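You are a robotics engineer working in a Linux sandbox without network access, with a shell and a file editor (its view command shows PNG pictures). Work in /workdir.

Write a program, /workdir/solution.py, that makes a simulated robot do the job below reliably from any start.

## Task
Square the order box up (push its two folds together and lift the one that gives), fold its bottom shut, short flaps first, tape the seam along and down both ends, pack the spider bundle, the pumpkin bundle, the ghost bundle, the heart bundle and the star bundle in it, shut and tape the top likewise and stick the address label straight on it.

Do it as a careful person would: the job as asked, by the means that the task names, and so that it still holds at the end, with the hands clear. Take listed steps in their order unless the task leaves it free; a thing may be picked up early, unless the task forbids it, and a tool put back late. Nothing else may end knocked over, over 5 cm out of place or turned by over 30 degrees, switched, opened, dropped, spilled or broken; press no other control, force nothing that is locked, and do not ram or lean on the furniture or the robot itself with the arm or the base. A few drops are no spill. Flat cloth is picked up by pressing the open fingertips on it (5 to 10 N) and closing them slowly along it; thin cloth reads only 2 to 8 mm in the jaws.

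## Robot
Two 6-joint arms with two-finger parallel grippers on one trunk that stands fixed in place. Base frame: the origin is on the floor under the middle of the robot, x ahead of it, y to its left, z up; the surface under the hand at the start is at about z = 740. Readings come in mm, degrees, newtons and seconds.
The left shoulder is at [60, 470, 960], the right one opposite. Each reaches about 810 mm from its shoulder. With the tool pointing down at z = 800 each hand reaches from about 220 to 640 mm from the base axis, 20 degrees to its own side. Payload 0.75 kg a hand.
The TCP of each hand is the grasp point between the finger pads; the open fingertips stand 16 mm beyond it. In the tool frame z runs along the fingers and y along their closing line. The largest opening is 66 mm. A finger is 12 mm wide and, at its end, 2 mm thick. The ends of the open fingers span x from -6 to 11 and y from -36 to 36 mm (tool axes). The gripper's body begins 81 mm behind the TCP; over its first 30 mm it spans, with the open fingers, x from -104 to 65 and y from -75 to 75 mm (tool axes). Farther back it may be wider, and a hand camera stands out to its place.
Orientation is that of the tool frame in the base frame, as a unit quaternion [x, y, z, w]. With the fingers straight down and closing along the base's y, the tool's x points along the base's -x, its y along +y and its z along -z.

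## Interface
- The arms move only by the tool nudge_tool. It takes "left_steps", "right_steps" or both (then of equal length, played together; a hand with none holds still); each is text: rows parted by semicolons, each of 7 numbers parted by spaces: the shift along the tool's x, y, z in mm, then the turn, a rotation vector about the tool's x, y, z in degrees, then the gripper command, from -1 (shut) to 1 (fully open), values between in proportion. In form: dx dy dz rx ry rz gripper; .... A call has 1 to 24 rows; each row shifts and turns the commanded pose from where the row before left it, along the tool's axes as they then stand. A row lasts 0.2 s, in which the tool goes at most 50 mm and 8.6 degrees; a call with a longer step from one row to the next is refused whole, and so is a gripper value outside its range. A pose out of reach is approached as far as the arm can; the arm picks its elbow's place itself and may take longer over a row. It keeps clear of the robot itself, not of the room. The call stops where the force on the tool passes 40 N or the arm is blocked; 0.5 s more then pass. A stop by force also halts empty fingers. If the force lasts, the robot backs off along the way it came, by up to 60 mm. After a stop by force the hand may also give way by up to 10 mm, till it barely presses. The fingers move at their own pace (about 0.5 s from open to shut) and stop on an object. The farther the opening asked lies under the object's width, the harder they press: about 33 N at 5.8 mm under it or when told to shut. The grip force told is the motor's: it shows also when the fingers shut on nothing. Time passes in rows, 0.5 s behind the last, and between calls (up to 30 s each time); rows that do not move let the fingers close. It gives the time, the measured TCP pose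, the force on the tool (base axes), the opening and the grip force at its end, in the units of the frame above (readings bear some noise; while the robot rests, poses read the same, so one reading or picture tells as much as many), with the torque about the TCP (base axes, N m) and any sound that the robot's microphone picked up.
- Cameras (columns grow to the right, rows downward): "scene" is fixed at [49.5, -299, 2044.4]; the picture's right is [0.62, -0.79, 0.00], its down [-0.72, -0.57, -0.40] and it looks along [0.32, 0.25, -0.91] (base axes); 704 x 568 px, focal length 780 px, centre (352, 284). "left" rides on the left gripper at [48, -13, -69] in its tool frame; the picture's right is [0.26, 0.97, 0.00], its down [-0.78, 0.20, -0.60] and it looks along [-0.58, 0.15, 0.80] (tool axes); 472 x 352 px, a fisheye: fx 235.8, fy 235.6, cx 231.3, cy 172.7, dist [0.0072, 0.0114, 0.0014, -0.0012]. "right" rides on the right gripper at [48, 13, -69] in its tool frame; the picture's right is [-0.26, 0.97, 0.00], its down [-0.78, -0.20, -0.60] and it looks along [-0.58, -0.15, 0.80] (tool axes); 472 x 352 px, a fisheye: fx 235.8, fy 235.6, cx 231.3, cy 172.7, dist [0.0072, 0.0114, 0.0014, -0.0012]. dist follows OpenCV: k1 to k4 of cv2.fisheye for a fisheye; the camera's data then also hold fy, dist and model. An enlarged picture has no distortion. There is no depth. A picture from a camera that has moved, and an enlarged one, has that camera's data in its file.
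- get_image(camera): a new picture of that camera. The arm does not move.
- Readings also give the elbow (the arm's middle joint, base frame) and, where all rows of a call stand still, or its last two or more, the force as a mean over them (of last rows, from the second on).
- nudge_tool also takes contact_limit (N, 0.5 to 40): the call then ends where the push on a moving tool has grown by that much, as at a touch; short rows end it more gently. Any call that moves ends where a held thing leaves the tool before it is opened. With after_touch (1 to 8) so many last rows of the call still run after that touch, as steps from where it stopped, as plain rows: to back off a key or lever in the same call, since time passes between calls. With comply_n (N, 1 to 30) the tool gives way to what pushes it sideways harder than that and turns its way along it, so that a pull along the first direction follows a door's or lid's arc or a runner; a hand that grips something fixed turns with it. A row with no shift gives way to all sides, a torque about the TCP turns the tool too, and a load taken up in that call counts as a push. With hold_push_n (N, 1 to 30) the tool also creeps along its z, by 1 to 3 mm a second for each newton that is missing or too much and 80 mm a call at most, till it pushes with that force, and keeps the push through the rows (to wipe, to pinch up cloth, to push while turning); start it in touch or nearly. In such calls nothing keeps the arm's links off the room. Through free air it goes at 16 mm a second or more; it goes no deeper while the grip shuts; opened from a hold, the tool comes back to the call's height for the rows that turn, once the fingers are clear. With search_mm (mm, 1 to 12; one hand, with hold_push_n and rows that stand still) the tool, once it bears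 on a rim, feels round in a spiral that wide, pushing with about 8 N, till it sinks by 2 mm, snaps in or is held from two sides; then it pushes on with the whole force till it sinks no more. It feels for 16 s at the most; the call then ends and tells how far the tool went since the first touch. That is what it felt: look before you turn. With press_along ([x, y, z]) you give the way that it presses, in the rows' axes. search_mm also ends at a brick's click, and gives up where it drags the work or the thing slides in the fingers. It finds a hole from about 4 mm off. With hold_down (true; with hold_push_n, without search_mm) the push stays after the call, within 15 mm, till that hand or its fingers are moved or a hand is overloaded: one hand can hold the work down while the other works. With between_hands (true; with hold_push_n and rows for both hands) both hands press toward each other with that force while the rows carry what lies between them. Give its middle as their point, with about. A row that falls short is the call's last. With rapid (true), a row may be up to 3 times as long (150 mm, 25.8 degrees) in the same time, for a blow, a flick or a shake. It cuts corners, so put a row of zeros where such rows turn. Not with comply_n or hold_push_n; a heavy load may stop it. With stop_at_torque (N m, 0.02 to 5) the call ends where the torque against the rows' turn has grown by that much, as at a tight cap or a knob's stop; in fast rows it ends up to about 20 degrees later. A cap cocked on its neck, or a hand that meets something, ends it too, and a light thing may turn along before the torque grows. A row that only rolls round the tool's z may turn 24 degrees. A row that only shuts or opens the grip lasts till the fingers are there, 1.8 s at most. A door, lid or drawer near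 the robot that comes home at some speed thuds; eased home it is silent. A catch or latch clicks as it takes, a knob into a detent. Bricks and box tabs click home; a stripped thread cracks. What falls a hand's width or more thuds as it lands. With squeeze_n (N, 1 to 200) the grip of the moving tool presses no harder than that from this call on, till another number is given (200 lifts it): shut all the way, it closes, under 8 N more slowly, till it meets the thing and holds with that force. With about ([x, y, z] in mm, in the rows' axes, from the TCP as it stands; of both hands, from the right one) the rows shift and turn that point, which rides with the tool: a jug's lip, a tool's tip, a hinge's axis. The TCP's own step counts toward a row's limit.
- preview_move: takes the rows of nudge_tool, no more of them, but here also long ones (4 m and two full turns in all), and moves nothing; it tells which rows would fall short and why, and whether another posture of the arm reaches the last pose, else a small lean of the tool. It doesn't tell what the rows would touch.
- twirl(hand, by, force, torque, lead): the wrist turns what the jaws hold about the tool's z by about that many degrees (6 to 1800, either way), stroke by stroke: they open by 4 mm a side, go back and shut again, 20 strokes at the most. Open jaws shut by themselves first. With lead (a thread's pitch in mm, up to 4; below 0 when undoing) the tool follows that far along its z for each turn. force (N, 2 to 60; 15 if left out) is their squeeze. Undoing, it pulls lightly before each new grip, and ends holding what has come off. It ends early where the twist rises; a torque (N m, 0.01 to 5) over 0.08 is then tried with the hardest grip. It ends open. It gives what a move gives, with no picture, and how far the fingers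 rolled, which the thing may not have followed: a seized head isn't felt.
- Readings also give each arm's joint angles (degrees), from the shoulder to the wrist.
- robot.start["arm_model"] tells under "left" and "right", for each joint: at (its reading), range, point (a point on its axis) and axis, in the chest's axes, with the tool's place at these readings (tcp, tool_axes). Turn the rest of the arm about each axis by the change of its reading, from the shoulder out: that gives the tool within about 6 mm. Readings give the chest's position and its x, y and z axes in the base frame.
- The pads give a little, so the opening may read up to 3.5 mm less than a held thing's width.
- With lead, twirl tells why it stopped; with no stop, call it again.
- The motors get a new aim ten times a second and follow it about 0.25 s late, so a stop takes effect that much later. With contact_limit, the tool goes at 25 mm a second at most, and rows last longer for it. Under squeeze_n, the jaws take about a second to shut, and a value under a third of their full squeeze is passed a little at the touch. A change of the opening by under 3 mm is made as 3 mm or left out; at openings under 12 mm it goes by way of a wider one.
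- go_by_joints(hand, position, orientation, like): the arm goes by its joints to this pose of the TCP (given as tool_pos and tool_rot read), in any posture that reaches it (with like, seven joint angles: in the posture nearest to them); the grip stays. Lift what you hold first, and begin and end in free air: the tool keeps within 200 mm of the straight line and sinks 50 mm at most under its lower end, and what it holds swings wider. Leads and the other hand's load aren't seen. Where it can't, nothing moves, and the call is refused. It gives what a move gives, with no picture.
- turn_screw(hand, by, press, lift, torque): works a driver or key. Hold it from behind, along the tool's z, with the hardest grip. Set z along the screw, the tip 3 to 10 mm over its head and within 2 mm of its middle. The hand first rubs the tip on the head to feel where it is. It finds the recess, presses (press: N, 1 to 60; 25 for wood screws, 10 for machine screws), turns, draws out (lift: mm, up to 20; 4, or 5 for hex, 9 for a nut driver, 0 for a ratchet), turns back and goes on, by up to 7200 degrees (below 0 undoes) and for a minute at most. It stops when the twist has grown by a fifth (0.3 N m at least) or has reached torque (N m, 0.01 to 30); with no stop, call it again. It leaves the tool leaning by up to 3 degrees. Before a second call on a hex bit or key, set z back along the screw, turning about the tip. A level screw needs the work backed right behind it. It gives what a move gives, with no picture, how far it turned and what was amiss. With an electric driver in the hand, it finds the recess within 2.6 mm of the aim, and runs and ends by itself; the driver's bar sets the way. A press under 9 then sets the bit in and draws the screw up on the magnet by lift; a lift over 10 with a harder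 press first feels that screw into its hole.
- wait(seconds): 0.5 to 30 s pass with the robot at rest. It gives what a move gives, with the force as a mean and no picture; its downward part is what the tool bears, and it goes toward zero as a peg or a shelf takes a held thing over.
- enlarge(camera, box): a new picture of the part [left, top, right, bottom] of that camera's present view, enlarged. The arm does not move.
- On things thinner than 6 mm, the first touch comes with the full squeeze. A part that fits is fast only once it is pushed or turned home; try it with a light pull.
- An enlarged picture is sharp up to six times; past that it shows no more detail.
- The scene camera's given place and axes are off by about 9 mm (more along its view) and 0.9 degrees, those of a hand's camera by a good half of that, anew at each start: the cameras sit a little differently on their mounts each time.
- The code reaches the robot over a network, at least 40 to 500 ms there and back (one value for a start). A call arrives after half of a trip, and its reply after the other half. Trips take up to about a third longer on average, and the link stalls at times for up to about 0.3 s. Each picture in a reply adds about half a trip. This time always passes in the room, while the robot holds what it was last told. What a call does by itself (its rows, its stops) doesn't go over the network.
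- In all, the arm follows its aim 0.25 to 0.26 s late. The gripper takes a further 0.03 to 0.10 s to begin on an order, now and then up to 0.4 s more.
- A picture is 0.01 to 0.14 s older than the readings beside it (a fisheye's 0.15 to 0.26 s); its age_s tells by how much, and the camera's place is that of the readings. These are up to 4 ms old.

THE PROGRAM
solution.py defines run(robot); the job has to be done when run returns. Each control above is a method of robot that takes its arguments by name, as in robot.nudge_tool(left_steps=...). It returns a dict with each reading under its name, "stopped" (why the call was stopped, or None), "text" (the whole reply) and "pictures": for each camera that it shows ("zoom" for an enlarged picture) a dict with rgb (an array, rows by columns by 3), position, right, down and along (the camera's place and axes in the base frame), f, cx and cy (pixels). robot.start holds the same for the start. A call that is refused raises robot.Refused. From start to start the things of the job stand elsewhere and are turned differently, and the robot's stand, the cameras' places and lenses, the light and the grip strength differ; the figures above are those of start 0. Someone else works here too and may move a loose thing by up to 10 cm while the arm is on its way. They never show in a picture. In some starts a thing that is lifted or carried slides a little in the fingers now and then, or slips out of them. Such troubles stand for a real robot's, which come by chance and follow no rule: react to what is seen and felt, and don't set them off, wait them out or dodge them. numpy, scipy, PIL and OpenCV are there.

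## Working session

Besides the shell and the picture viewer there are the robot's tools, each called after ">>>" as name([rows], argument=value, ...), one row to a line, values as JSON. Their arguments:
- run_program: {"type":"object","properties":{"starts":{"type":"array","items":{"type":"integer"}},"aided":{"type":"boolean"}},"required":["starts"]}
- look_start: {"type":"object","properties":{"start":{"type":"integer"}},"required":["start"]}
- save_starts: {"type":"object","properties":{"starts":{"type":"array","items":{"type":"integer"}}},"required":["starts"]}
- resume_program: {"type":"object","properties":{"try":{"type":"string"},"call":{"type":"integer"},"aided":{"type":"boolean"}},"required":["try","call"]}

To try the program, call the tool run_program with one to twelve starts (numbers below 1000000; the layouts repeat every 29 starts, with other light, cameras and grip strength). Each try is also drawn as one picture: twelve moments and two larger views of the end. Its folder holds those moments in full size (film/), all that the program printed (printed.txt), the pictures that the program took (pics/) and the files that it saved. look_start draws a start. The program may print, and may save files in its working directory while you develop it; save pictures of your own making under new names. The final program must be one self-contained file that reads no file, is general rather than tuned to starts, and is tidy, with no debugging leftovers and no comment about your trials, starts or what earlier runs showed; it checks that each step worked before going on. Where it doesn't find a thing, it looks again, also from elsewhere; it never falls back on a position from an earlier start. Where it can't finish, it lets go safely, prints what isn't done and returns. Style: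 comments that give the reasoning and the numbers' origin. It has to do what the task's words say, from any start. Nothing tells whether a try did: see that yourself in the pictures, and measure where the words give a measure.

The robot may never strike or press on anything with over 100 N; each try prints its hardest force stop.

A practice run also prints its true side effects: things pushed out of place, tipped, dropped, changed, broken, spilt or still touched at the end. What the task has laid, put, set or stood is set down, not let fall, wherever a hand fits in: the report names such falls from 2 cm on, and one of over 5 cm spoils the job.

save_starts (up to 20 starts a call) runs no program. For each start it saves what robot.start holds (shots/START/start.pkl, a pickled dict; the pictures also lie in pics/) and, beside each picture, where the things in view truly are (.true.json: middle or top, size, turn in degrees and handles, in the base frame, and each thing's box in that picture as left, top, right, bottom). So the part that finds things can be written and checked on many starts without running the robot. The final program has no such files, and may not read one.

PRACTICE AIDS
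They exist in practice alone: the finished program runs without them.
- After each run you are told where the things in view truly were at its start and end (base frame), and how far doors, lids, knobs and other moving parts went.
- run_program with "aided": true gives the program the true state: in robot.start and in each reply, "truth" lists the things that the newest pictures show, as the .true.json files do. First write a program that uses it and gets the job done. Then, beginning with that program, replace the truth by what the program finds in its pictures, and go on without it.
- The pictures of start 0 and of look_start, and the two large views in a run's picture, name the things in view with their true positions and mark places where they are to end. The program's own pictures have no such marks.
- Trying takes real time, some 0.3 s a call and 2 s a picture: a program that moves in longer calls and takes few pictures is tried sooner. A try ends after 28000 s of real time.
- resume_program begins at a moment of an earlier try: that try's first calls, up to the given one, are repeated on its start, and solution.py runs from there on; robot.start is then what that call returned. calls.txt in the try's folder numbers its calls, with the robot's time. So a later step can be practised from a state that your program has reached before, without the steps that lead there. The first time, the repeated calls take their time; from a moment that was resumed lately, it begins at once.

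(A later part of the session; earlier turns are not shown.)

```bash
cd /workdir; sed -n 276,585p src/8_job.py
```

```text
        if norm(self.place - self.stand) > 25:
            top = Site.of(self.stand, top.c[2])
            self.go(mm=8, deg=3, touching=True, **astride_short_flaps(top, 4, 54))
            self.place = self.stand
        self.go(deg=4, touching=True, **both([astride_short_flaps(top, angle, 50) for angle in (10, 20, 30, 42)]))
        peek()
        self.grip(left=OPEN, right=OPEN)
        self.go(**astride_short_flaps(top, 25, 115))
        self.box.shear, self.box.flaps = 89, np.array([0, 17, 0, -17.0])
        self.see(*CAMERAS, moved=(20, 8), shear=3, flaps=(3, 8, 3, 8))

    def pinch_short_flaps(self, *hands):
        self.grip(**dict.fromkeys(hands, 0))
        if not all(1 < self.arm[hand].width < 7 for hand in hands):
            raise Trouble('the fingers have missed a short flap')

    def fold_short_flaps(self):
        """Card springs back by some 50 degrees, so the flaps are pushed on into the box, to 130, and left there a
        while to creep. Both go at once: one alone would slide the box."""
        def tips(angles, off=0):
            return {hand: on_short_flap(self.top, hand, angle, off) for hand, angle in zip(HANDS, np.broadcast_to(angles, 2))}

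        begin = np.minimum(self.box.flaps[[3, 1]], 17)
        # The tips come down well outside the flaps, whose lean is known to 10 degrees only.
        self.approach(lambda: {hand: pose.moved(45 * Z) for hand, pose in tips(begin, 32).items()})
        self.go(**tips(begin, 30))
        self.settle(*HANDS, mm=4)
        self.go(mm=6, touching=True, **both([tips(angles) for angles in (*np.linspace(begin, (40, 40), 5), *range(50, 101, 10))]))
        peek()
        # The flaps may meet the bundles before the end, which does no harm.
        with contextlib.suppress(Stopped):
            self.go(mm=6, touching=True, **both([tips(angle) for angle in (110, 120, 130)]))
        peek()
        self.call('wait', seconds=20)
        self.go(mm=8, touching=True, **both([tips(angle, 1) for angle in range(120, 59, -10)]))
        self.go(**{hand: pose.moved(40 * Z) for hand, pose in tips(50, 25).items()})
        self.box.flaps = np.array([0, 80, 0, 80.0])
        self.see(*CAMERAS, moved=(20, 8), flaps=(3, 6, 3, 6))

    def fold_long_flaps(self):
        """The long flaps jam on short ones that stand up at all. So the right hand holds these down until the far
        flap lies over them, and then fetches the near one. One hand always presses the box on the table."""
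        self.approach(lambda: {'left': over_long_flap(self.top, 'left', 0, 50), 'right': between_short_flaps(self.top, 85, 33)})
        top, begin = self.top, dict(zip(HANDS, np.clip(self.box.flaps[[2, 0]], 0, 30)))

        def over(hand, angle, up=0, force=0):
            return over_long_flap(top, hand, angle, up, force, self.long_flap_slant(top, hand)[0])

        def start(hand, most):
            self.go(**{hand: over(hand, begin[hand], 10)})
            self.go(mm=5, touching=True, **{hand: [over(hand, angle, force=10) for angle in np.linspace(begin[hand] + 3, most, 5)]})
            peek()
            # A flap that gives easily lets the finger sink below its aim; one that jams holds it up.
            if self.arm[hand].pose.p[2] - self.arm[hand].aim.p[2] > 8:
                raise Trouble('a long flap jams')

        self.go(right=between_short_flaps(top, 60, 33))
        self.settle('right')
        self.go(mm=10, touching=True, right=between_short_flaps(top, 1, 33))
        self.grip(right=60)
        self.go(mm=5, touching=True, right=between_short_flaps(top, -15, 60))
        peek()
        start('left', 42)
        self.grip(right=33)
        self.go(mm=15, right=between_short_flaps(top, 100, 33).moved(-13 * top.e))
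        self.box.flaps = np.array([0, 88, 42, 88], float)
        self.to(right=over('right', begin['right'], 35))
        start('right', 45)
        # Bent that far, a flap stays at about 18 degrees, and a fingertip on its face can take it on from there.
        for hand, flap in (('right', 0), ('left', 2)):
            self.go(mm=9, touching=True, **{hand: [over(hand, 30), over(hand, 18, 28)]})
            self.box.flaps[flap] = 18
            self.to(**{hand: on_long_flap(top, hand, 15, 30).moved(25 * Z)})
            self.go(mm=12, **{hand: on_long_flap(top, hand, 15, 10)})
            self.go(mm=6, touching=True, **{hand: [on_long_flap(top, hand, angle, force=np.interp(angle, (15, 45, 81, 92), (0, 7, 7, 11)))
                                                   for angle in range(15, 93, 11)]})
            self.box.flaps[flap] = 90
            peek()
        if self.lag(*HANDS) > 16:
            raise Trouble('the long flaps do not shut')
        self.call('wait', seconds=15)
        self.go(mm=8, touching=True, **both([{hand: on_long_flap(top, hand, angle, off) for hand in HANDS}
                                             for angle, off in ((88, 0), (75, 0), (60, 0), (45, 3), (45, 45))]))
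        self.box.flaps = np.array([45, 88, 45, 88.0])
        self.see(*CAMERAS, moved=(20, 8), flaps=(10, 2, 10, 2))
        if self.box.flaps[[0, 2]].min() < 25:
            raise Trouble('a long flap has sprung back')

    # ------------------------------------------------------------ taping

    def tape_seam(self):
        """Where the tape has not taken, another strip goes over it."""
        shapes = with_flaps((45, 88, 45, 88), (90, 90, 90, 90))
        for _ in range(3):
            self.again(lambda: self.slide_box(self.choose_taping()), shapes)
            self.again(self.take_gun, shapes)
            try:
                self.hold_flaps()
                self.tape_right_end()
                self.tape_along()
                self.tape_left_end()
            except Trouble as trouble:
                say(f'{trouble}; taping again', [f.name for f in traceback.extract_tb(trouble.__traceback__)][1:4])
                self.back_off()
            self.again(self.put_gun_back, shapes)
            if self.again(self.tape_shows, shapes):
                return
            say('no tape; trying again')
            self.find_box(shapes)
        raise Trouble('the tape does not take all along')

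    def take_gun(self):
        """The hand's own camera has the last word on where the handle is."""
        arm = self.arm['right']
        if arm.load is not None and arm.width > 15:
            return
        # A gun that has slipped out goes back to where it was first taken.
        arm.carry(None, arm.way_back)
        for _ in range(4):
            self.to(right=over_gun(self.gun, self.gun_twist(self.gun)))
            view = self.view('right')
            seen = refine([view], HANDLE.plus(HUB), red_like, self.gun)
            log('gun', seen, true_thing('red tape gun'))
            if seen is not None:
                break
            self.seek_gun([view])
        else:
            raise Trouble('the tape gun does not look as it should')
        shot(view, at_place(HANDLE.plus(HUB), seen))
        self.gun, twist = seen, self.gun_twist(seen)
        self.to(right=at_handle(seen, 110, twist))
        self.go(right=at_handle(seen, 55, twist))
        self.settle('right')
        self.go(mm=12, right=at_handle(seen, 0, twist))
        self.settle('right', mm=2)
        self.grip(right=0)
        # The handle is 22 mm thick.
        if not 17 < arm.width < 26:
            raise Trouble('the fingers have missed the handle')
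        arm.carry(gun_balls(HANGING), arm.way_back or [laying_gun(seen, hang, twist) for hang in np.linspace(HANG, 0, 7)])
        self.go(mm=8, rest=3, touching=True, right=at_handle(seen, 110, twist))
        self.go(mm=20, right=at_handle(seen, 250, twist))
        self.twist, self.thickness = 0, arm.width
        self.hold_gun(HANGING)

    def hold_gun(self, grasp):
        arm, self.grasp = self.arm['right'], grasp
        arm.carry(gun_balls(grasp), arm.way_back, grasp.p + grasp.R @ ROLLER)

    def put_gun_back(self):
        self.take_gun()
        self.lay_down('right', self.arm['right'].way_back, 130, 54)
        peek()
        log('gun', self.gun, true_thing('red tape gun'))

    def see_gun(self, mm, deg):
        """Measure how the gun sits in the fingers. The left camera looks along the seam, the scene camera across it."""
        tool, grasp = self.arm['right'].pose, self.grasp
        views = [self.view('left', masked=()), self.view('scene', self.arm['right'].point, bare=True)]

        def changed(x):
            R = turn(x[3:]) @ grasp.R
            return Pose(grasp.p + x[:3] + (grasp.R - R) @ ROLLER / 4, R)

        def solids_at(x):
            return TAPE.placed(*changed(x)[:2]).placed(tool.p, tool.R)

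        fit = fit_outline(views, solids_at, lambda x: [view.eye for view in views], tape_like, np.zeros(6),
                          np.diag([mm, mm / 2, mm, deg, deg, deg]) ** 2)
        shot_all(views, solids_at(fit.x))
        log('gunfit', fit.good, fit.points, '%.2f' % fit.share, fit.x)
        if fit.share > 0.3:
            self.hold_gun(changed(fit.x))
        log('roller', self.roller(self.grasp), true_roller(self))

    def twisted(self, deg):
        """The gun's pose in the tool's axes at another twist. Some 3 N across the roller are enough to twist the handle
        between the narrow pads, about the fingers' length; that also sets the roller askew."""
        R = spin(2, deg - self.twist) @ self.grasp.R
        return Pose(self.grasp.p + (self.grasp.R - R) @ (32 * X), R)

    def twist_gun(self, deg):
        """Reckon with that twist from now on."""
        self.hold_gun(self.twisted(deg))
        self.twist = deg

    def twist_felt(self):
        """A twisted handle pries the fingers apart, beyond the first 5 degrees, which the pads give."""
        return np.sign(self.twist) * np.interp(self.arm['right'].width - self.thickness, (0, 0.3, 1.2, 2.6, 4.8, 8), (0, 5, 9, 14.5, 20, 27))

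    def roller(self, grasp):
        """Where the roller's axis is by the readings: (u, e, z) from the middle of the shut flaps' surface."""
        tool, top = self.arm['right'].pose, self.top
        return (tool.p + tool.R @ (grasp.p + grasp.R @ ROLLER) - top.at(0, 0, 1.5 * CARD)) @ np.column_stack([top.u, top.e, Z])

    def roll(self, u, z, lean=8, push=(0, 0)):
        """Bring the roller's axis there. The tape's pull and the joints' friction put it off by up to 15 mm, which
        the readings show, so the aim is corrected. The card's place is not known well enough to press on it by that:
        on an end wall the hand goes in until the gun has the twist reckoned with, and on top the aim follows the roller."""
        self.sunk *= push[1] != 0
        for _ in range(4):
            top = self.top._replace(c=self.top.at(*self.drift) + self.sunk * Z)
            self.go(mm=6, deg=3, touching=True, right=with_roller(top, self.grasp, u, z, lean, push))
            miss = self.roller(self.grasp) - [u, 0, z + self.sunk]
            if push[0]:
                miss[0] = (self.roller(self.grasp) - self.roller(self.twisted(self.twist_felt())))[0]
            if push[1]:
                self.sunk = np.clip(self.sunk + 0.7 * miss[2], -12, 12)
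            self.drift = np.clip(self.drift - 0.7 * miss * [1, 1, push[1] == 0], -24, 24)
            if norm(miss * [1, 1.7, 1]) < 5:
                break
        log('roll', (u, z, lean, push), self.roller(self.grasp), self.drift, '%.0f' % self.sunk, true_roller(self))

    def hold_flaps(self):
        """The left hand shuts both long flaps, and keeps the box from sliding under the gun."""
        self.approach(lambda: {'left': across_seam(self.top, 110)}, flaps=(5, 1, 5, 1))
        top = self.top
        self.go(mm=8, touching=True, left=[across_seam(top, 60), across_seam(top, 0, 5), across_seam(top, 0, 17)])
        self.box.flaps = np.full(4, 90.0)
        self.see('left', 'scene', moved=(10, 4), flaps=1)

    def tape_right_end(self):
        """Up the right end wall, over the edge in the air (pressed, the roller jams there), and the first 60 mm of the seam.
        The tape takes from about 3 N on, and bridges up to 60 mm between two places where it has taken."""
        wall, self.drift = END_WALL + ROLLER_RADIUS, ZERO
        self.to(right=with_roller(self.top, self.grasp, 110, 70))
        for z, mm, deg in ((35, 8, 4), (28, 4, 2)):
            self.go(right=with_roller(self.top, self.grasp, 100, z))
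            self.see_gun(mm, deg)
        self.go(right=[with_roller(self.top, self.grasp, *point) for point in ((150, 30), (145, -45, -6))])
        self.roll(wall + 10, -50, -6)
        self.twist_gun(-13)
        for z in (-52, -28, -6):
            self.roll(wall, z, 0, (-4, 0))
        self.twist_gun(-4.5)
        self.roll(wall + 2, 28)
        self.roll(95, 28)
        self.see_gun(3, 2)
        for u in (92, 54):
            self.roll(u, ROLLER_RADIUS, push=(0, -7))

    def tape_along(self):
        """That much tape holds the flaps shut, so the left hand can make way."""
        top = self.top
        self.go(mm=10, touching=True, left=[across_seam(top, 0), across_seam(top, 45)])
        self.go(left=beside_seam(top, 40))
        self.go(mm=8, touching=True, left=[beside_seam(top, 0), beside_seam(top, 0, 17)])
        self.look('scene', moved=(6, 2), flaps=1)
        for u, lean in ((14, 8), (-26, 12), (-64, 18), (-98, 26)):
            self.roll(u, ROLLER_RADIUS, lean, (0, -7))

    def tape_left_end(self):
        """Down the left end wall with the gun laid back, which keeps its blade off. Raised again, it cuts the tape."""
        wall, top = END_WALL + ROLLER_RADIUS, self.top
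        self.roll(-104, 30, 42)
        self.twist_gun(0)
        self.roll(-wall - 14, 22, 62)
        self.see_gun(4, 2)
        self.roll(-wall - 14, -22, 64)
        self.roll(-wall, -24, 64)
        self.twist_gun(11)
        for z in (-24, -39, -54):
            self.roll(-wall, z, 58, (4.5, 0))
        for lean in (42, 28):
            self.roll(-wall, -54, lean, (3, 0))
        self.twist_gun(4.5)
        self.roll(-wall - 30, -50, 30)
        self.roll(-wall - 100, -10, 20)
        self.roll(-wall - 70, 70)
        self.go(mm=10, left=[beside_seam(top, 0), beside_seam(top, 60)])

    def tape_shows(self):
        """Whether tape runs along the seam and 35 mm or more down both ends. One spot may be lost in a glint."""
        self.to(**{hand: facing_end(self.top, hand) for hand in HANDS})
        views = self.box_views(*CAMERAS)
        if not fit_box(self.rig, self.box, views, moved=(10, 4), flaps=3).good:
            raise Trouble('the box does not look as it should')
        ends = [self.tape_at([view], [(-SIDE[hand] * END_WALL, z) for z in (-10, -18, -26, -34)]) for hand, view in zip(HANDS, views)]
        log([self.tape_at([view], [(-SIDE[hand] * END_WALL, z) for z in (-42, -50, -58, -66)]) for hand, view in zip(HANDS, views)] and '')
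        return all((part < 0.15).sum() <= 1 for part in (self.tape_at(views, SEAM), *ends))

    # ------------------------------------------------------------ moving the box

    def take_corners(self, z, slope, force):
        self.approach(lambda: at_corners(Site.of(self.place, z + 60), slope, out=50), flaps=2)
        site = Site.of(self.place, z)
        self.go(**at_corners(site, slope, out=20))
        self.settle(*HANDS, mm=3)
        self.go(mm=4, touching=True, rest=2, **both([at_corners(site, slope), at_corners(site, slope, force=force)]))

    def leave_corners(self, site, slope, rolled, up):
        self.go(mm=5, touching=True, **at_corners(site, slope, rolled, out=5))
        self.go(mm=12, **both([at_corners(site.moved(rise * Z), slope, rolled, out=35) for rise in (5, up)]))

    def slide_box(self, new):
        """Shift the box between both hands, when its flaps are folded and give no hold."""
        if apart(new, self.place) < 10:
            return
        z = self.top.c[2] - 35
        self.take_corners(z, 50, 6)
        self.go(mm=6, deg=2, touching=True, **both([at_corners(Site.of(place, z), force=6) for place in np.linspace(self.place, new, 4)]))
        self.place = new
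        self.leave_corners(Site.of(new, z), 50, 0, 90)
        self.see(*CAMERAS, moved=(15, 6), flaps=4)
        if norm(self.place - new) > 25:
            raise Trouble('the box has not come along')

    def turn_over(self):
        """Hold the box between both hands and roll it over in the air, where its flaps swing clear of all.
        Its outline is the same either way up; the tape tells which it is."""
```

```bash
cd /workdir; cat src/1_base.py src/3_motion.py
```

```text
import contextlib
import copy
import functools
import itertools
import math
from typing import NamedTuple

import cv2
import numpy as np
from scipy.spatial.transform import Rotation

X, Y, Z = np.eye(3)
ZERO = np.zeros(3)
HANDS = ('left', 'right')
TABLE = 740.0


class Trouble(Exception):
    """A step did not go as planned."""


class OutOfReach(Trouble):
    """No posture of the arm gives a pose; nothing has moved."""


# ---------------------------------------------------------------- geometry

def norm(v):
    return np.linalg.norm(v, axis=-1)


def unit(v):
    v = np.asarray(v, float)
    return v / norm(v)[..., None]


def sin(deg):
    return np.sin(np.radians(deg))


def cos(deg):
    return np.cos(np.radians(deg))


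def wrap(deg, period=360):
    return (deg + period / 2) % period - period / 2


def heading(deg):
    return np.array([cos(deg), sin(deg), 0.0])


def yaw_of(v):
    return math.degrees(math.atan2(v[1], v[0]))


def level(v):
    return np.asarray(v, float) * [1, 1, 0]


def turn(vector):
    """The rotation matrix of a rotation vector."""
    return cv2.Rodrigues(np.radians(np.asarray(vector, float)))[0]


def turn_of(R):
    """The rotation vector of a rotation matrix."""
    return np.degrees(Rotation.from_matrix(R).as_rotvec())


def spin(axis, deg):
    """Rotation matrices about the coordinate axis 0, 1 or 2, for any array of angles."""
    i, j = (axis + 1) % 3, (axis + 2) % 3
    R = np.zeros(np.shape(deg) + (3, 3))
    R[..., axis, axis] = 1
    R[..., i, i] = R[..., j, j] = cos(deg)
    R[..., j, i], R[..., i, j] = sin(deg), -sin(deg)
    return R


def frame(z, x=None, y=None):
    """Tool axes with the fingers along z, and x or y as near as may be to the one given."""
    z = unit(z)
    y = unit(np.cross(z, x if y is None else np.cross(y, z)))
    return np.column_stack([np.cross(y, z), y, z])


def leaning(*leans):
    """The fingers' direction when the wrist leans from the vertical by (level direction, angle) pairs."""
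    return unit(-Z - sum(d * sin(a) / cos(a) for d, a in leans))


class Pose(NamedTuple):
    """A pose of the point between the fingertips, the opening (None: as it is) and the push to exert."""
    p: np.ndarray
    R: np.ndarray
    gap: float = None
    push: np.ndarray = ZERO

    def moved(self, shift):
        return self._replace(p=self.p + shift)

    def but(self, **changes):
        return self._replace(**changes)

    def toward(self, other, t):
        return Pose(self.p + (other.p - self.p) * t, self.R @ turn(t * turn_of(self.R.T @ other.R)),
                    self.gap if other.gap is None else other.gap, self.push + (other.push - self.push) * t)

    def steps_to(self, other, mm, deg):
        return math.ceil(max(norm(other.p - self.p) / mm, norm(turn_of(self.R.T @ other.R)) / deg, 1))


class Solids(NamedTuple):
    """Cuboids: their middles, axes and half sizes."""
    middle: np.ndarray
    axes: np.ndarray
    half: np.ndarray

    @staticmethod
    def of(items):
        return Solids(*(np.array(column, float) for column in zip(*items)))

    def placed(self, p, R):
        return Solids(p + self.middle @ R.T, R @ self.axes, self.half)

    def plus(self, other):
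        return Solids(*(np.concatenate(pair) for pair in zip(self, other)))

    def footprints(self):
        corners = np.array([[1, 1, 0], [1, -1, 0], [-1, -1, 0], [-1, 1, 0]])
        return [(middle + corners * half @ axes.T)[:, :2] for middle, axes, half in zip(*self)]

    def distances(self, points):
        """From each point to each cuboid, which counts along the last axis; below 0 inside."""
        out = np.abs((points.reshape(-1, 3) - self.middle[:, None]) @ self.axes) - self.half[:, None]
        return (norm(np.maximum(out, 0)) + np.minimum(out.max(-1), 0)).T.reshape(*points.shape[:-1], -1)

    def distance(self, points):
        return self.distances(points).min(-1)

    def depth(self, eye, rays):
        """How far each ray goes to the first cuboid; infinite if it misses them all."""
        start = (eye - self.middle)[:, None] @ self.axes
        along = rays.reshape(-1, 3) @ self.axes + 1e-12
        a, b = (-self.half[:, None] - start) / along, (self.half[:, None] - start) / along
        enter, leave = np.minimum(a, b).max(-1), np.maximum(a, b).min(-1)
        return np.where((enter < leave) & (enter > 0), enter, np.inf).min(0).reshape(rays.shape[:-1])


# ---------------------------------------------------------------- the arms' build

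# Lengths and ranges as robot.start["arm_model"] gives them. The fingertips are 16 mm beyond the TCP.
SIDE = {'left': 1, 'right': -1}
SHOULDER = {hand: np.array([60.0, 470.0 * SIDE[hand], 960.0]) for hand in HANDS}
UPPER_ARM, FOREARM, TIP, HAND = np.array([60.0, 0.0, 300.0]), 300.0, 16.0, 215.7
# The wrist's bend is kept on its positive side: rows that pass through zero there shift the command.
RANGE = np.array([[-175, 175], [-104, 70], [2, 178], [-175, 175], [6, 126], [-175, 175]], float)
TOOL_AXES = spin(1, 90)
OPEN = 66.0


def links(hand, q):
    """Elbow, wrist, fingertip and tool axes for any array of six joint angles."""
    s = -SIDE[hand]
    upper = spin(2, s * q[..., 0]) @ spin(1, q[..., 1])
    lower = upper @ spin(1, q[..., 2] - 90)
    R = lower @ spin(0, s * q[..., 3]) @ spin(1, q[..., 4]) @ spin(0, s * q[..., 5]) @ TOOL_AXES
    elbow = SHOULDER[hand] + upper @ UPPER_ARM
    wrist = elbow + FOREARM * lower[..., 0]
    return elbow, wrist, wrist + HAND * R[..., 2], R


def forward(hand, q):
    return Pose(*links(hand, q)[2:])


def inverse(hand, pose):
    """The joint angles for a pose, or None where the arm is too short (5 mm are kept in hand)."""
    s, upper, offset = -SIDE[hand], norm(UPPER_ARM), yaw_of(UPPER_ARM[[2, 0]])
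    w = pose.p - HAND * pose.R[:, 2] - SHOULDER[hand]
    d = norm(w)
    if not 120 < d < upper + FOREARM - 5:
        return None
    q1 = math.degrees(math.acos(w[2] / d) - math.acos((upper ** 2 + d * d - FOREARM ** 2) / (2 * upper * d))) - offset
    q2 = 180 + offset - math.degrees(math.acos((upper ** 2 + FOREARM ** 2 - d * d) / (2 * upper * FOREARM)))
    M = (spin(2, yaw_of(w)) @ spin(1, q1 + q2 - 90)).T @ pose.R @ TOOL_AXES.T
    return np.array([s * yaw_of(w), q1, q2, s * yaw_of([-M[2, 0], M[1, 0]]),
                     math.degrees(math.acos(np.clip(M[0, 0], -1, 1))), s * yaw_of([M[0, 2], M[0, 1]])])


def spare(q):
    """Degrees to the nearest end of a joint's range."""
    return -math.inf if q is None else float(np.minimum(q - RANGE[:, 0], RANGE[:, 1] - q).min())


def ease_of(q):
    """The same, but counting the elbow as straight at 22 degrees: from there on it gains the hand under 5 mm."""
    return -50 if q is None else min(spare(q), q[2] - 22)


# The hand as balls (x, y, z, radius; tool axes, from the fingertips), after the spans in its description:
# a finger (y from its pad), then the rail, the fisheye camera, the second camera, motor and wrist.
FINGER_BALLS = np.array([[0, 1, -5, 6], [2, 5, -18, 9], [5, 10, -34, 12], [7, 16, -52, 17], [9, 18, -76, 20]], float)
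BODY_BALLS = np.array([[0, y, -119, 23] for y in (-53, -26, 0, 26, 53)]
                      + [[46, 0, -94, 25], [-45, 0, -145, 18], [-86, 0, -132, 26], [0, 0, -155, 40], [0, 0, -212, 40]], float)


def balls(hand, q, gap, load=None):
    """Middles and radii of balls that cover the arm, its hand and what that holds."""
    elbow, wrist, p, R = links(hand, q)
    finger = FINGER_BALLS + [0, gap / 2, 0, 0]
    tool = np.vstack([finger, finger * [1, -1, 1, 1], BODY_BALLS] + ([] if load is None else [load]))
    t = np.linspace(0.14, 1, 7)[:, None]
    arm = [a[..., None, :] + (b - a)[..., None, :] * t for a, b in ((wrist, elbow), (elbow, SHOULDER[hand]))]
    middles = np.concatenate([p[..., None, :] + tool[:, :3] @ np.swapaxes(R, -1, -2), *arm], axis=-2)
    return middles, np.r_[tool[:, 3], [38] * 7, [52] * 7]


# ---------------------------------------------------------------- moving

# The joints are soft. From comparing commands with readings: each stays behind its command by a dead band
# (degrees), sags under the arm's weight (degrees), and gives way to a load by its stiffness (N m / rad).
DEAD_BAND = np.array([0.13, 0.92, 0.5, 0.2, 0.2, 0.35])
SAG = np.array([0.0, 0.85, 0.3, 0.0, 0.1, 0.0])
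STIFFNESS = np.array([150.0, 265.0, 170.0, 70.0, 40.0, 12.0])
# Corners of a finger (tool axes, from the tip of its pad), to tell where it shows in its own camera.
FINGER_HULL = np.array([[x, y, z] for z, xs, back in ((1, (-7, 7), 4), (-46, (-9, 24), 22), (-64, (-10, 31), 42), (-101, (-12, 42), 50))
                        for x in xs for y in (-1, back)], float)
# A hand camera's place, and the middle of what it sees past the fingers (tool axes, from the fingertips).
CAMERA = {hand: (np.array([48, -13 * side, -85]), unit([-0.4, 0.1 * side, 0.9])) for hand, side in SIDE.items()}


class Row(NamedTuple):
    """One step of an arm: the pose meant, its joint readings, the lead over friction, and the pose commanded."""
    aim: Pose
    joints: np.ndarray
    lead: np.ndarray
    command: Pose


class Arm:
    def __init__(self, hand, rig, reply):
        self.hand, self.rig = hand, rig
        self.carry(None)
        self.read(reply)
        self.restart(self.width)

    def carry(self, load, way_back=None, contact=ZERO):
        """Balls round what the hand holds, the poses that would lay it down again, and the point that it pushes with.
        Balls and point are in the tool's axes, from the fingertips."""
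        self.load, self.way_back, self.contact = load, way_back, contact

    def read(self, reply):
        R = Rotation.from_quat(reply[self.hand + '_tool_rot']).as_matrix()
        q = np.delete(np.array(reply[self.hand + '_joint angles'], float), 2)
        # The pose is told more finely than the joints.
        fine = inverse(self.hand, Pose(reply[self.hand + '_tool_pos'] + TIP * R[:, 2], R))
        self.q = fine if fine is not None and np.abs(fine - q).max() < 0.3 else q
        self.width = reply[self.hand + '_width']
        self.force = np.array(reply[self.hand + '_wrist_force'], float)

    def restart(self, gap, sag=SAG):
        """Take the command, which is never told, to be what holds the arm where it is."""
        self.sag = SAG.copy()
        self.row = Row(self.pose.but(gap=gap), self.q, np.zeros(6), forward(self.hand, self.q - sag))

    @property
    def pose(self):
        return self.rig.tool(self.hand, self.q)

    @property
    def point(self):
        """Where the point is that it pushes with."""
        return self.pose.p + self.pose.R @ self.contact

    @property
    def aim(self):
        """The last pose asked for, by the newest estimate of the rig."""
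        return self.rig.tool(self.hand, self.row.joints).but(gap=self.row.aim.gap, push=self.row.aim.push)

    def balls(self, q=None, gap=None, bare=False):
        return balls(self.hand, (self.q if q is None else q) + self.rig.x[Rig.PART[self.hand][:6]],
                     self.row.aim.gap if gap is None else gap, None if bare else self.load)

    def reaches(self, *poses, degrees=5):
        joints = [self.rig.joints(self.hand, pose) for pose in poses]
        return all(spare(q) > degrees for q in joints) and (np.abs(np.diff(joints, axis=0)) < 120).all()

    def posture(self, pose):
        """The joint readings for a pose. Where the arm falls a little short, the hand leans about its contact."""
        for deg in range(16):
            leaned = [pose.R @ turn(deg * heading(way)) for way in range(0, 360 if deg else 1, 20)]
            postures = [self.rig.joints(self.hand, Pose(pose.p + (pose.R - R) @ self.contact, R)) for R in leaned]
            q = max(postures, key=ease_of)
            if spare(q) > 2:
                lean_log(self.hand, deg, pose)
                return q
        raise OutOfReach(f'the {self.hand} hand cannot get to {pose.p.round()}')

    def gets_to(self, pose):
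        try:
            return self.posture(pose) is not None
        except OutOfReach:
            return False

    def row_to(self, aim, last, q=None):
        """Command beyond the aim by the dead band, against the sag, and by what the push will bend the arm."""
        q = self.posture(aim) if q is None else q
        if np.abs(q - last.joints).max() > 90:
            raise OutOfReach(f'the {self.hand} hand cannot turn on to {aim.p.round()}')
        lead = np.clip(last.lead + 8 * (q - last.joints), -DEAD_BAND, DEAD_BAND)
        _, _, p, R = links(self.hand, q + 0.01 * np.eye(7, 6))
        point = p + R @ self.contact
        torque = (point[:6] - point[6]) @ aim.push / 1000 / math.radians(0.01)
        return Row(aim, q, lead, forward(self.hand, q + lead - self.sag + np.degrees(torque / STIFFNESS)))

    def learn(self):
        """After a move through free air, what is left between aim and reading is sag. Over 10 N, something is in the way."""
        lag = self.pose.p - self.aim.p
        if self.force @ lag < 10 * norm(lag):
            self.sag = self.sag + 0.8 * (self.q - self.row.joints)
        if np.abs(self.sag - SAG).max() > 3.5:
            self.restart(self.row.aim.gap)


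class Stopped(Trouble):
    """The robot ended a call early, by force or because something left the fingers."""


class Motion:
    """Both arms, moved in true coordinates."""

    def __init__(self, robot, rig):
        self.robot, self.rig = robot, rig
        self.arm = {hand: Arm(hand, rig, robot.start) for hand in HANDS}
        self.overview = View('scene', robot.start['pictures']['scene'])
        self.random = np.random.default_rng(0)

    def call(self, name, **arguments):
        try:
            reply = getattr(self.robot, name)(**arguments)
        except self.robot.Refused as refusal:
            for arm in self.arm.values():
                arm.restart(arm.row.aim.gap)
            raise Trouble(f'a call was refused: {refusal}') from refusal
        if 'left_tool_pos' in reply:
            for arm in self.arm.values():
                arm.read(reply)
        return reply

    def go(self, mm=25, deg=6, rest=0, touching=False, **paths):
        """Move one hand or both in straight lines through a pose or a list of poses, by so many mm and degrees a row."""
        paths = {hand: [path] if isinstance(path, Pose) else path for hand, path in paths.items()}
        rows = {hand: [self.arm[hand].row._replace(aim=self.arm[hand].aim)] for hand in paths}
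        for goals in zip(*paths.values()):
            starts = [rows[hand][-1].aim for hand in paths]
            # A push grows by 5 N a row at the most.
            n = max(max(a.steps_to(b, mm, deg), math.ceil(norm(b.push - a.push) / 5)) for a, b in zip(starts, goals))
            for hand, a, b in zip(paths, starts, goals):
                for k in range(1, n + 1):
                    rows[hand].append(self.arm[hand].row_to(a.toward(b, k / n), rows[hand][-1]))
        self.play({hand: path[1:] + path[-1:] * rest for hand, path in rows.items()}, touching)

    def play(self, paths, touching):
        """Send rows, split where a step would pass the robot's limits of 50 mm and 8.6 degrees."""
        steps, last = [], {hand: self.arm[hand].row for hand in paths}
        for rows in zip(*paths.values()):
            n = max(last[hand].command.steps_to(row.command, 45, 8.4) for hand, row in zip(paths, rows))
            steps += [{hand: row._replace(command=last[hand].command.toward(row.command, k / n))
                       for hand, row in zip(paths, rows)} for k in range(1, n + 1)]
            last = steps[-1]
        for first in range(0, len(steps), 24):
            text = {hand: [] for hand in paths}
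            for step in steps[first:first + 24]:
                for hand, row in step.items():
                    a, b = self.arm[hand].row.command, row.command
                    shift = a.R.T @ (b.p - a.p - TIP * (b.R[:, 2] - a.R[:, 2]))
                    grip = np.clip(2 * row.aim.gap / OPEN - 1, -1, 1)
                    text[hand].append(' '.join(f'{v:.3f}' for v in (*shift, *turn_of(a.R.T @ b.R), grip)))
                    self.arm[hand].row = row
            reply = self.call('nudge_tool', **{hand + '_steps': '; '.join(rows) for hand, rows in text.items()})
            if reply['stopped']:
                for hand in paths:
                    self.arm[hand].restart(self.arm[hand].row.aim.gap, sag=0)
                raise Stopped(reply['stopped'])
        if not touching:
            for hand in paths:
                self.arm[hand].learn()

    def settle(self, *hands, mm=1.5):
        """Take up what the last move through free air has left over. A joint that went too far backs off and comes
        again from the same side: turning it round would bring in its friction twice, and that is not known so well."""
        for _ in range(3):
            paths = {}
            for arm in (self.arm[hand] for hand in hands):
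                if norm(arm.pose.p - arm.aim.p) > mm:
                    row, need = arm.row._replace(aim=arm.aim), arm.row.joints - arm.q
                    over = (row.lead * need < 0) & (np.abs(row.lead) > 0.7 * DEAD_BAND)
                    row = row._replace(lead=np.where(over, row.lead, np.clip(row.lead + 8 * need, -DEAD_BAND, DEAD_BAND)))
                    back = arm.row_to(row.aim, row, row.joints - 0.3 * over * np.sign(row.lead))
                    paths[arm.hand] = [back, back, *[arm.row_to(row.aim, back, row.joints)] * 2]
            if paths:
                self.play(paths, False)

    def feel_down(self, **poses):
        """From these poses, lower the hands by small steps until each bears on something. Friction alone shows as 3 N."""
        for _ in range(9):
            self.go(mm=4, touching=True, **poses)
            poses = {hand: pose.moved(-2.5 * Z) for hand, pose in poses.items() if self.arm[hand].force[2] < 8}
            if not poses:
                return
        raise Trouble('the fingers meet nothing')

    def lag(self, *hands):
        """How far these hands are from their aims, at the most."""
        return max(norm(self.arm[hand].pose.p - self.arm[hand].aim.p) for hand in hands)

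    def grip(self, **gaps):
        """Open or shut, and give the fingers their half second and the 0.4 s by which they may start late."""
        self.go(rest=3, touching=True, **{hand: self.arm[hand].aim.but(gap=gap) for hand, gap in gaps.items()})

    def clearances(self, hand, q, things, gap=None):
        """For each posture, the gaps from the arm to each of the things and, last, to the other arm."""
        middles, radii = self.arm[hand].balls(q, gap)
        others, other_radii = self.arm['right' if hand == 'left' else 'left'].balls()
        between = (norm(middles[..., None, :] - others) - other_radii).min(-1, keepdims=True) - 15
        return (np.concatenate([things.distances(middles), between], axis=-1) - radii[:, None])[..., :-3, :].min(-2)

    def route(self, hand, goal, things, gap):
        """Joint postures from here to the goal that keep clear of the things: straight, else by one or two random stops."""
        start = self.arm[hand].row.joints
        ends = self.clearances(hand, np.array([start, goal]), things, gap)

        def line(a, b):
            return np.linspace(a, b, int(np.abs((b - a) / [2, 2, 2.5, 4, 4, 5]).max()) + 2)[1:]

        def clear(path, margin):
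            """The margin is kept to each thing, but near the ends no more than these have to it."""
            away = [np.abs((path - end) * [1, 1, 1, 0.4, 0.5, 0.2]).max(1, keepdims=True) for end in (start, goal)]
            need = np.minimum(margin, np.minimum(ends[0] - 3 + away[0], ends[1] - 3 + away[1]))
            return (self.clearances(hand, path, things, gap) > need).all()

        def by(*stops):
            points = [start, *stops, goal]
            return np.vstack([line(a, b) for a, b in zip(points, points[1:])])

        def stop(near, scale):
            raised = near + scale * (self.random.normal(size=6) * [15, 10, 12, 20, 15, 20] + [0, -12, -8, 0, 0, 0])
            return np.clip(raised, RANGE[:, 0] + 5, RANGE[:, 1] - 5)

        if clear(by(), 25):
            return by()
        for scale, margin in ((0.4, 25), (0.7, 25), (1, 25), (1.5, 25), (0.5, 12), (1, 12), (2, 12), (0.7, 3), (1.5, 3)):
            tries = [by(stop(start + (goal - start) * self.random.random(), scale)) for _ in range(25)]
            tries += [by(stop(start, scale), stop(goal, scale)) for _ in range(25)]
            for path in sorted(tries, key=len):
                if clear(path, margin):
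                    if margin < 25: log('  margin', margin)
                    return path
        raise OutOfReach(f'the {hand} hand finds no free way')

    def travel(self, hand, pose, things, pace=2):
        """Go to a pose by the joints, round the things. The path has a posture every 2 degrees; pace of them make a row."""
        arm = self.arm[hand]
        gap = arm.row.aim.gap if pose.gap is None else pose.gap
        rows = [arm.row]
        for q in self.route(hand, arm.posture(pose), things, max(gap, arm.row.aim.gap))[::-pace][::-1]:
            rows.append(arm.row_to(self.rig.tool(hand, q).but(gap=gap), rows[-1], q))
        self.play({hand: rows[1:] + rows[-1:]}, False)

    def vantage(self, hand, target, distance, things, wish=None, steep=40):
        """A free pose whose camera looks down on the target, at least so steeply.

        Of many drawn by lot it takes the one nearest to the wished wrist angles, else to the present posture.
        """
        camera, sight = CAMERA[hand]
        found = []
        for R in Rotation.random(3000, random_state=1).as_matrix():
            if (R @ sight)[2] < -sin(steep) and R[2, 2] < -0.3:
                pose = Pose(target - R @ (camera + distance * sight), R, OPEN)
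                q = self.rig.joints(hand, pose)
                if spare(q) > 8:
                    cost = norm((q - self.arm[hand].q) * [2, 2, 2, 1, 1, 0.6]) if wish is None else norm(q[3:] - wish)
                    found.append((cost, q, pose))
        for _, q, pose in sorted(found, key=lambda item: item[0]):
            if self.clearances(hand, q, things, OPEN).min() > 30:
                return pose
        raise OutOfReach(f'the {hand} hand finds no place to look at {target.round()} from')

    def view(self, camera, around=None, masked=HANDS, bare=False):
        """A picture, with the robot's parts masked out and, unless bare, what it carries.
        Around a point, the scene camera's is enlarged to 520 mm."""
        if camera == 'scene' and around is not None:
            whole = self.overview
            middle = whole.pixels(around, self.rig.eye(whole))
            half = 260 * whole.focal[0] / norm(around - whole.told.p) * np.array([1, 0.81])
            middle = np.clip(middle, half, whole.free.shape[::-1] - half)
            reply = self.call('enlarge', camera=camera, box=[round(v) for v in (*(middle - half), *(middle + half))])
        else:
            reply = self.call('get_image', camera=camera)
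        view = View(camera, next(iter(reply['pictures'].values())))
        if camera != 'scene':
            arm = self.arm[camera]
            view.joints, read = arm.q, forward(camera, arm.q)
            view.play = 0.06 * norm(arm.aim.push)       # under a push the links flex beyond what the motors tell
            for side in (-1, 1):
                corners = (FINGER_HULL + [0, arm.width / 2, 0]) * [1, side, 1]
                edges = corners[:, None, None] + (corners[None, :, None] - corners[:, None, None]) * np.linspace(0, 1, 6)[:, None]
                view.hide(read.p + edges.reshape(-1, 3) @ read.R.T, 13)
            if arm.load is not None:
                view.hide_balls(read.p + arm.load[:, :3] @ read.R.T, arm.load[:, 3] + 8)
            view.free[view.rays(np.stack(np.indices(view.free.shape)[::-1], axis=-1)) @ view.told.R[:, 2] < cos(58)] = 0
        view.eye = self.rig.eye(view)
        for hand in set(masked) - {camera}:
            middles, radii = self.arm[hand].balls(bare=bare)
            view.hide_balls(middles, radii + 14)
        return view
```

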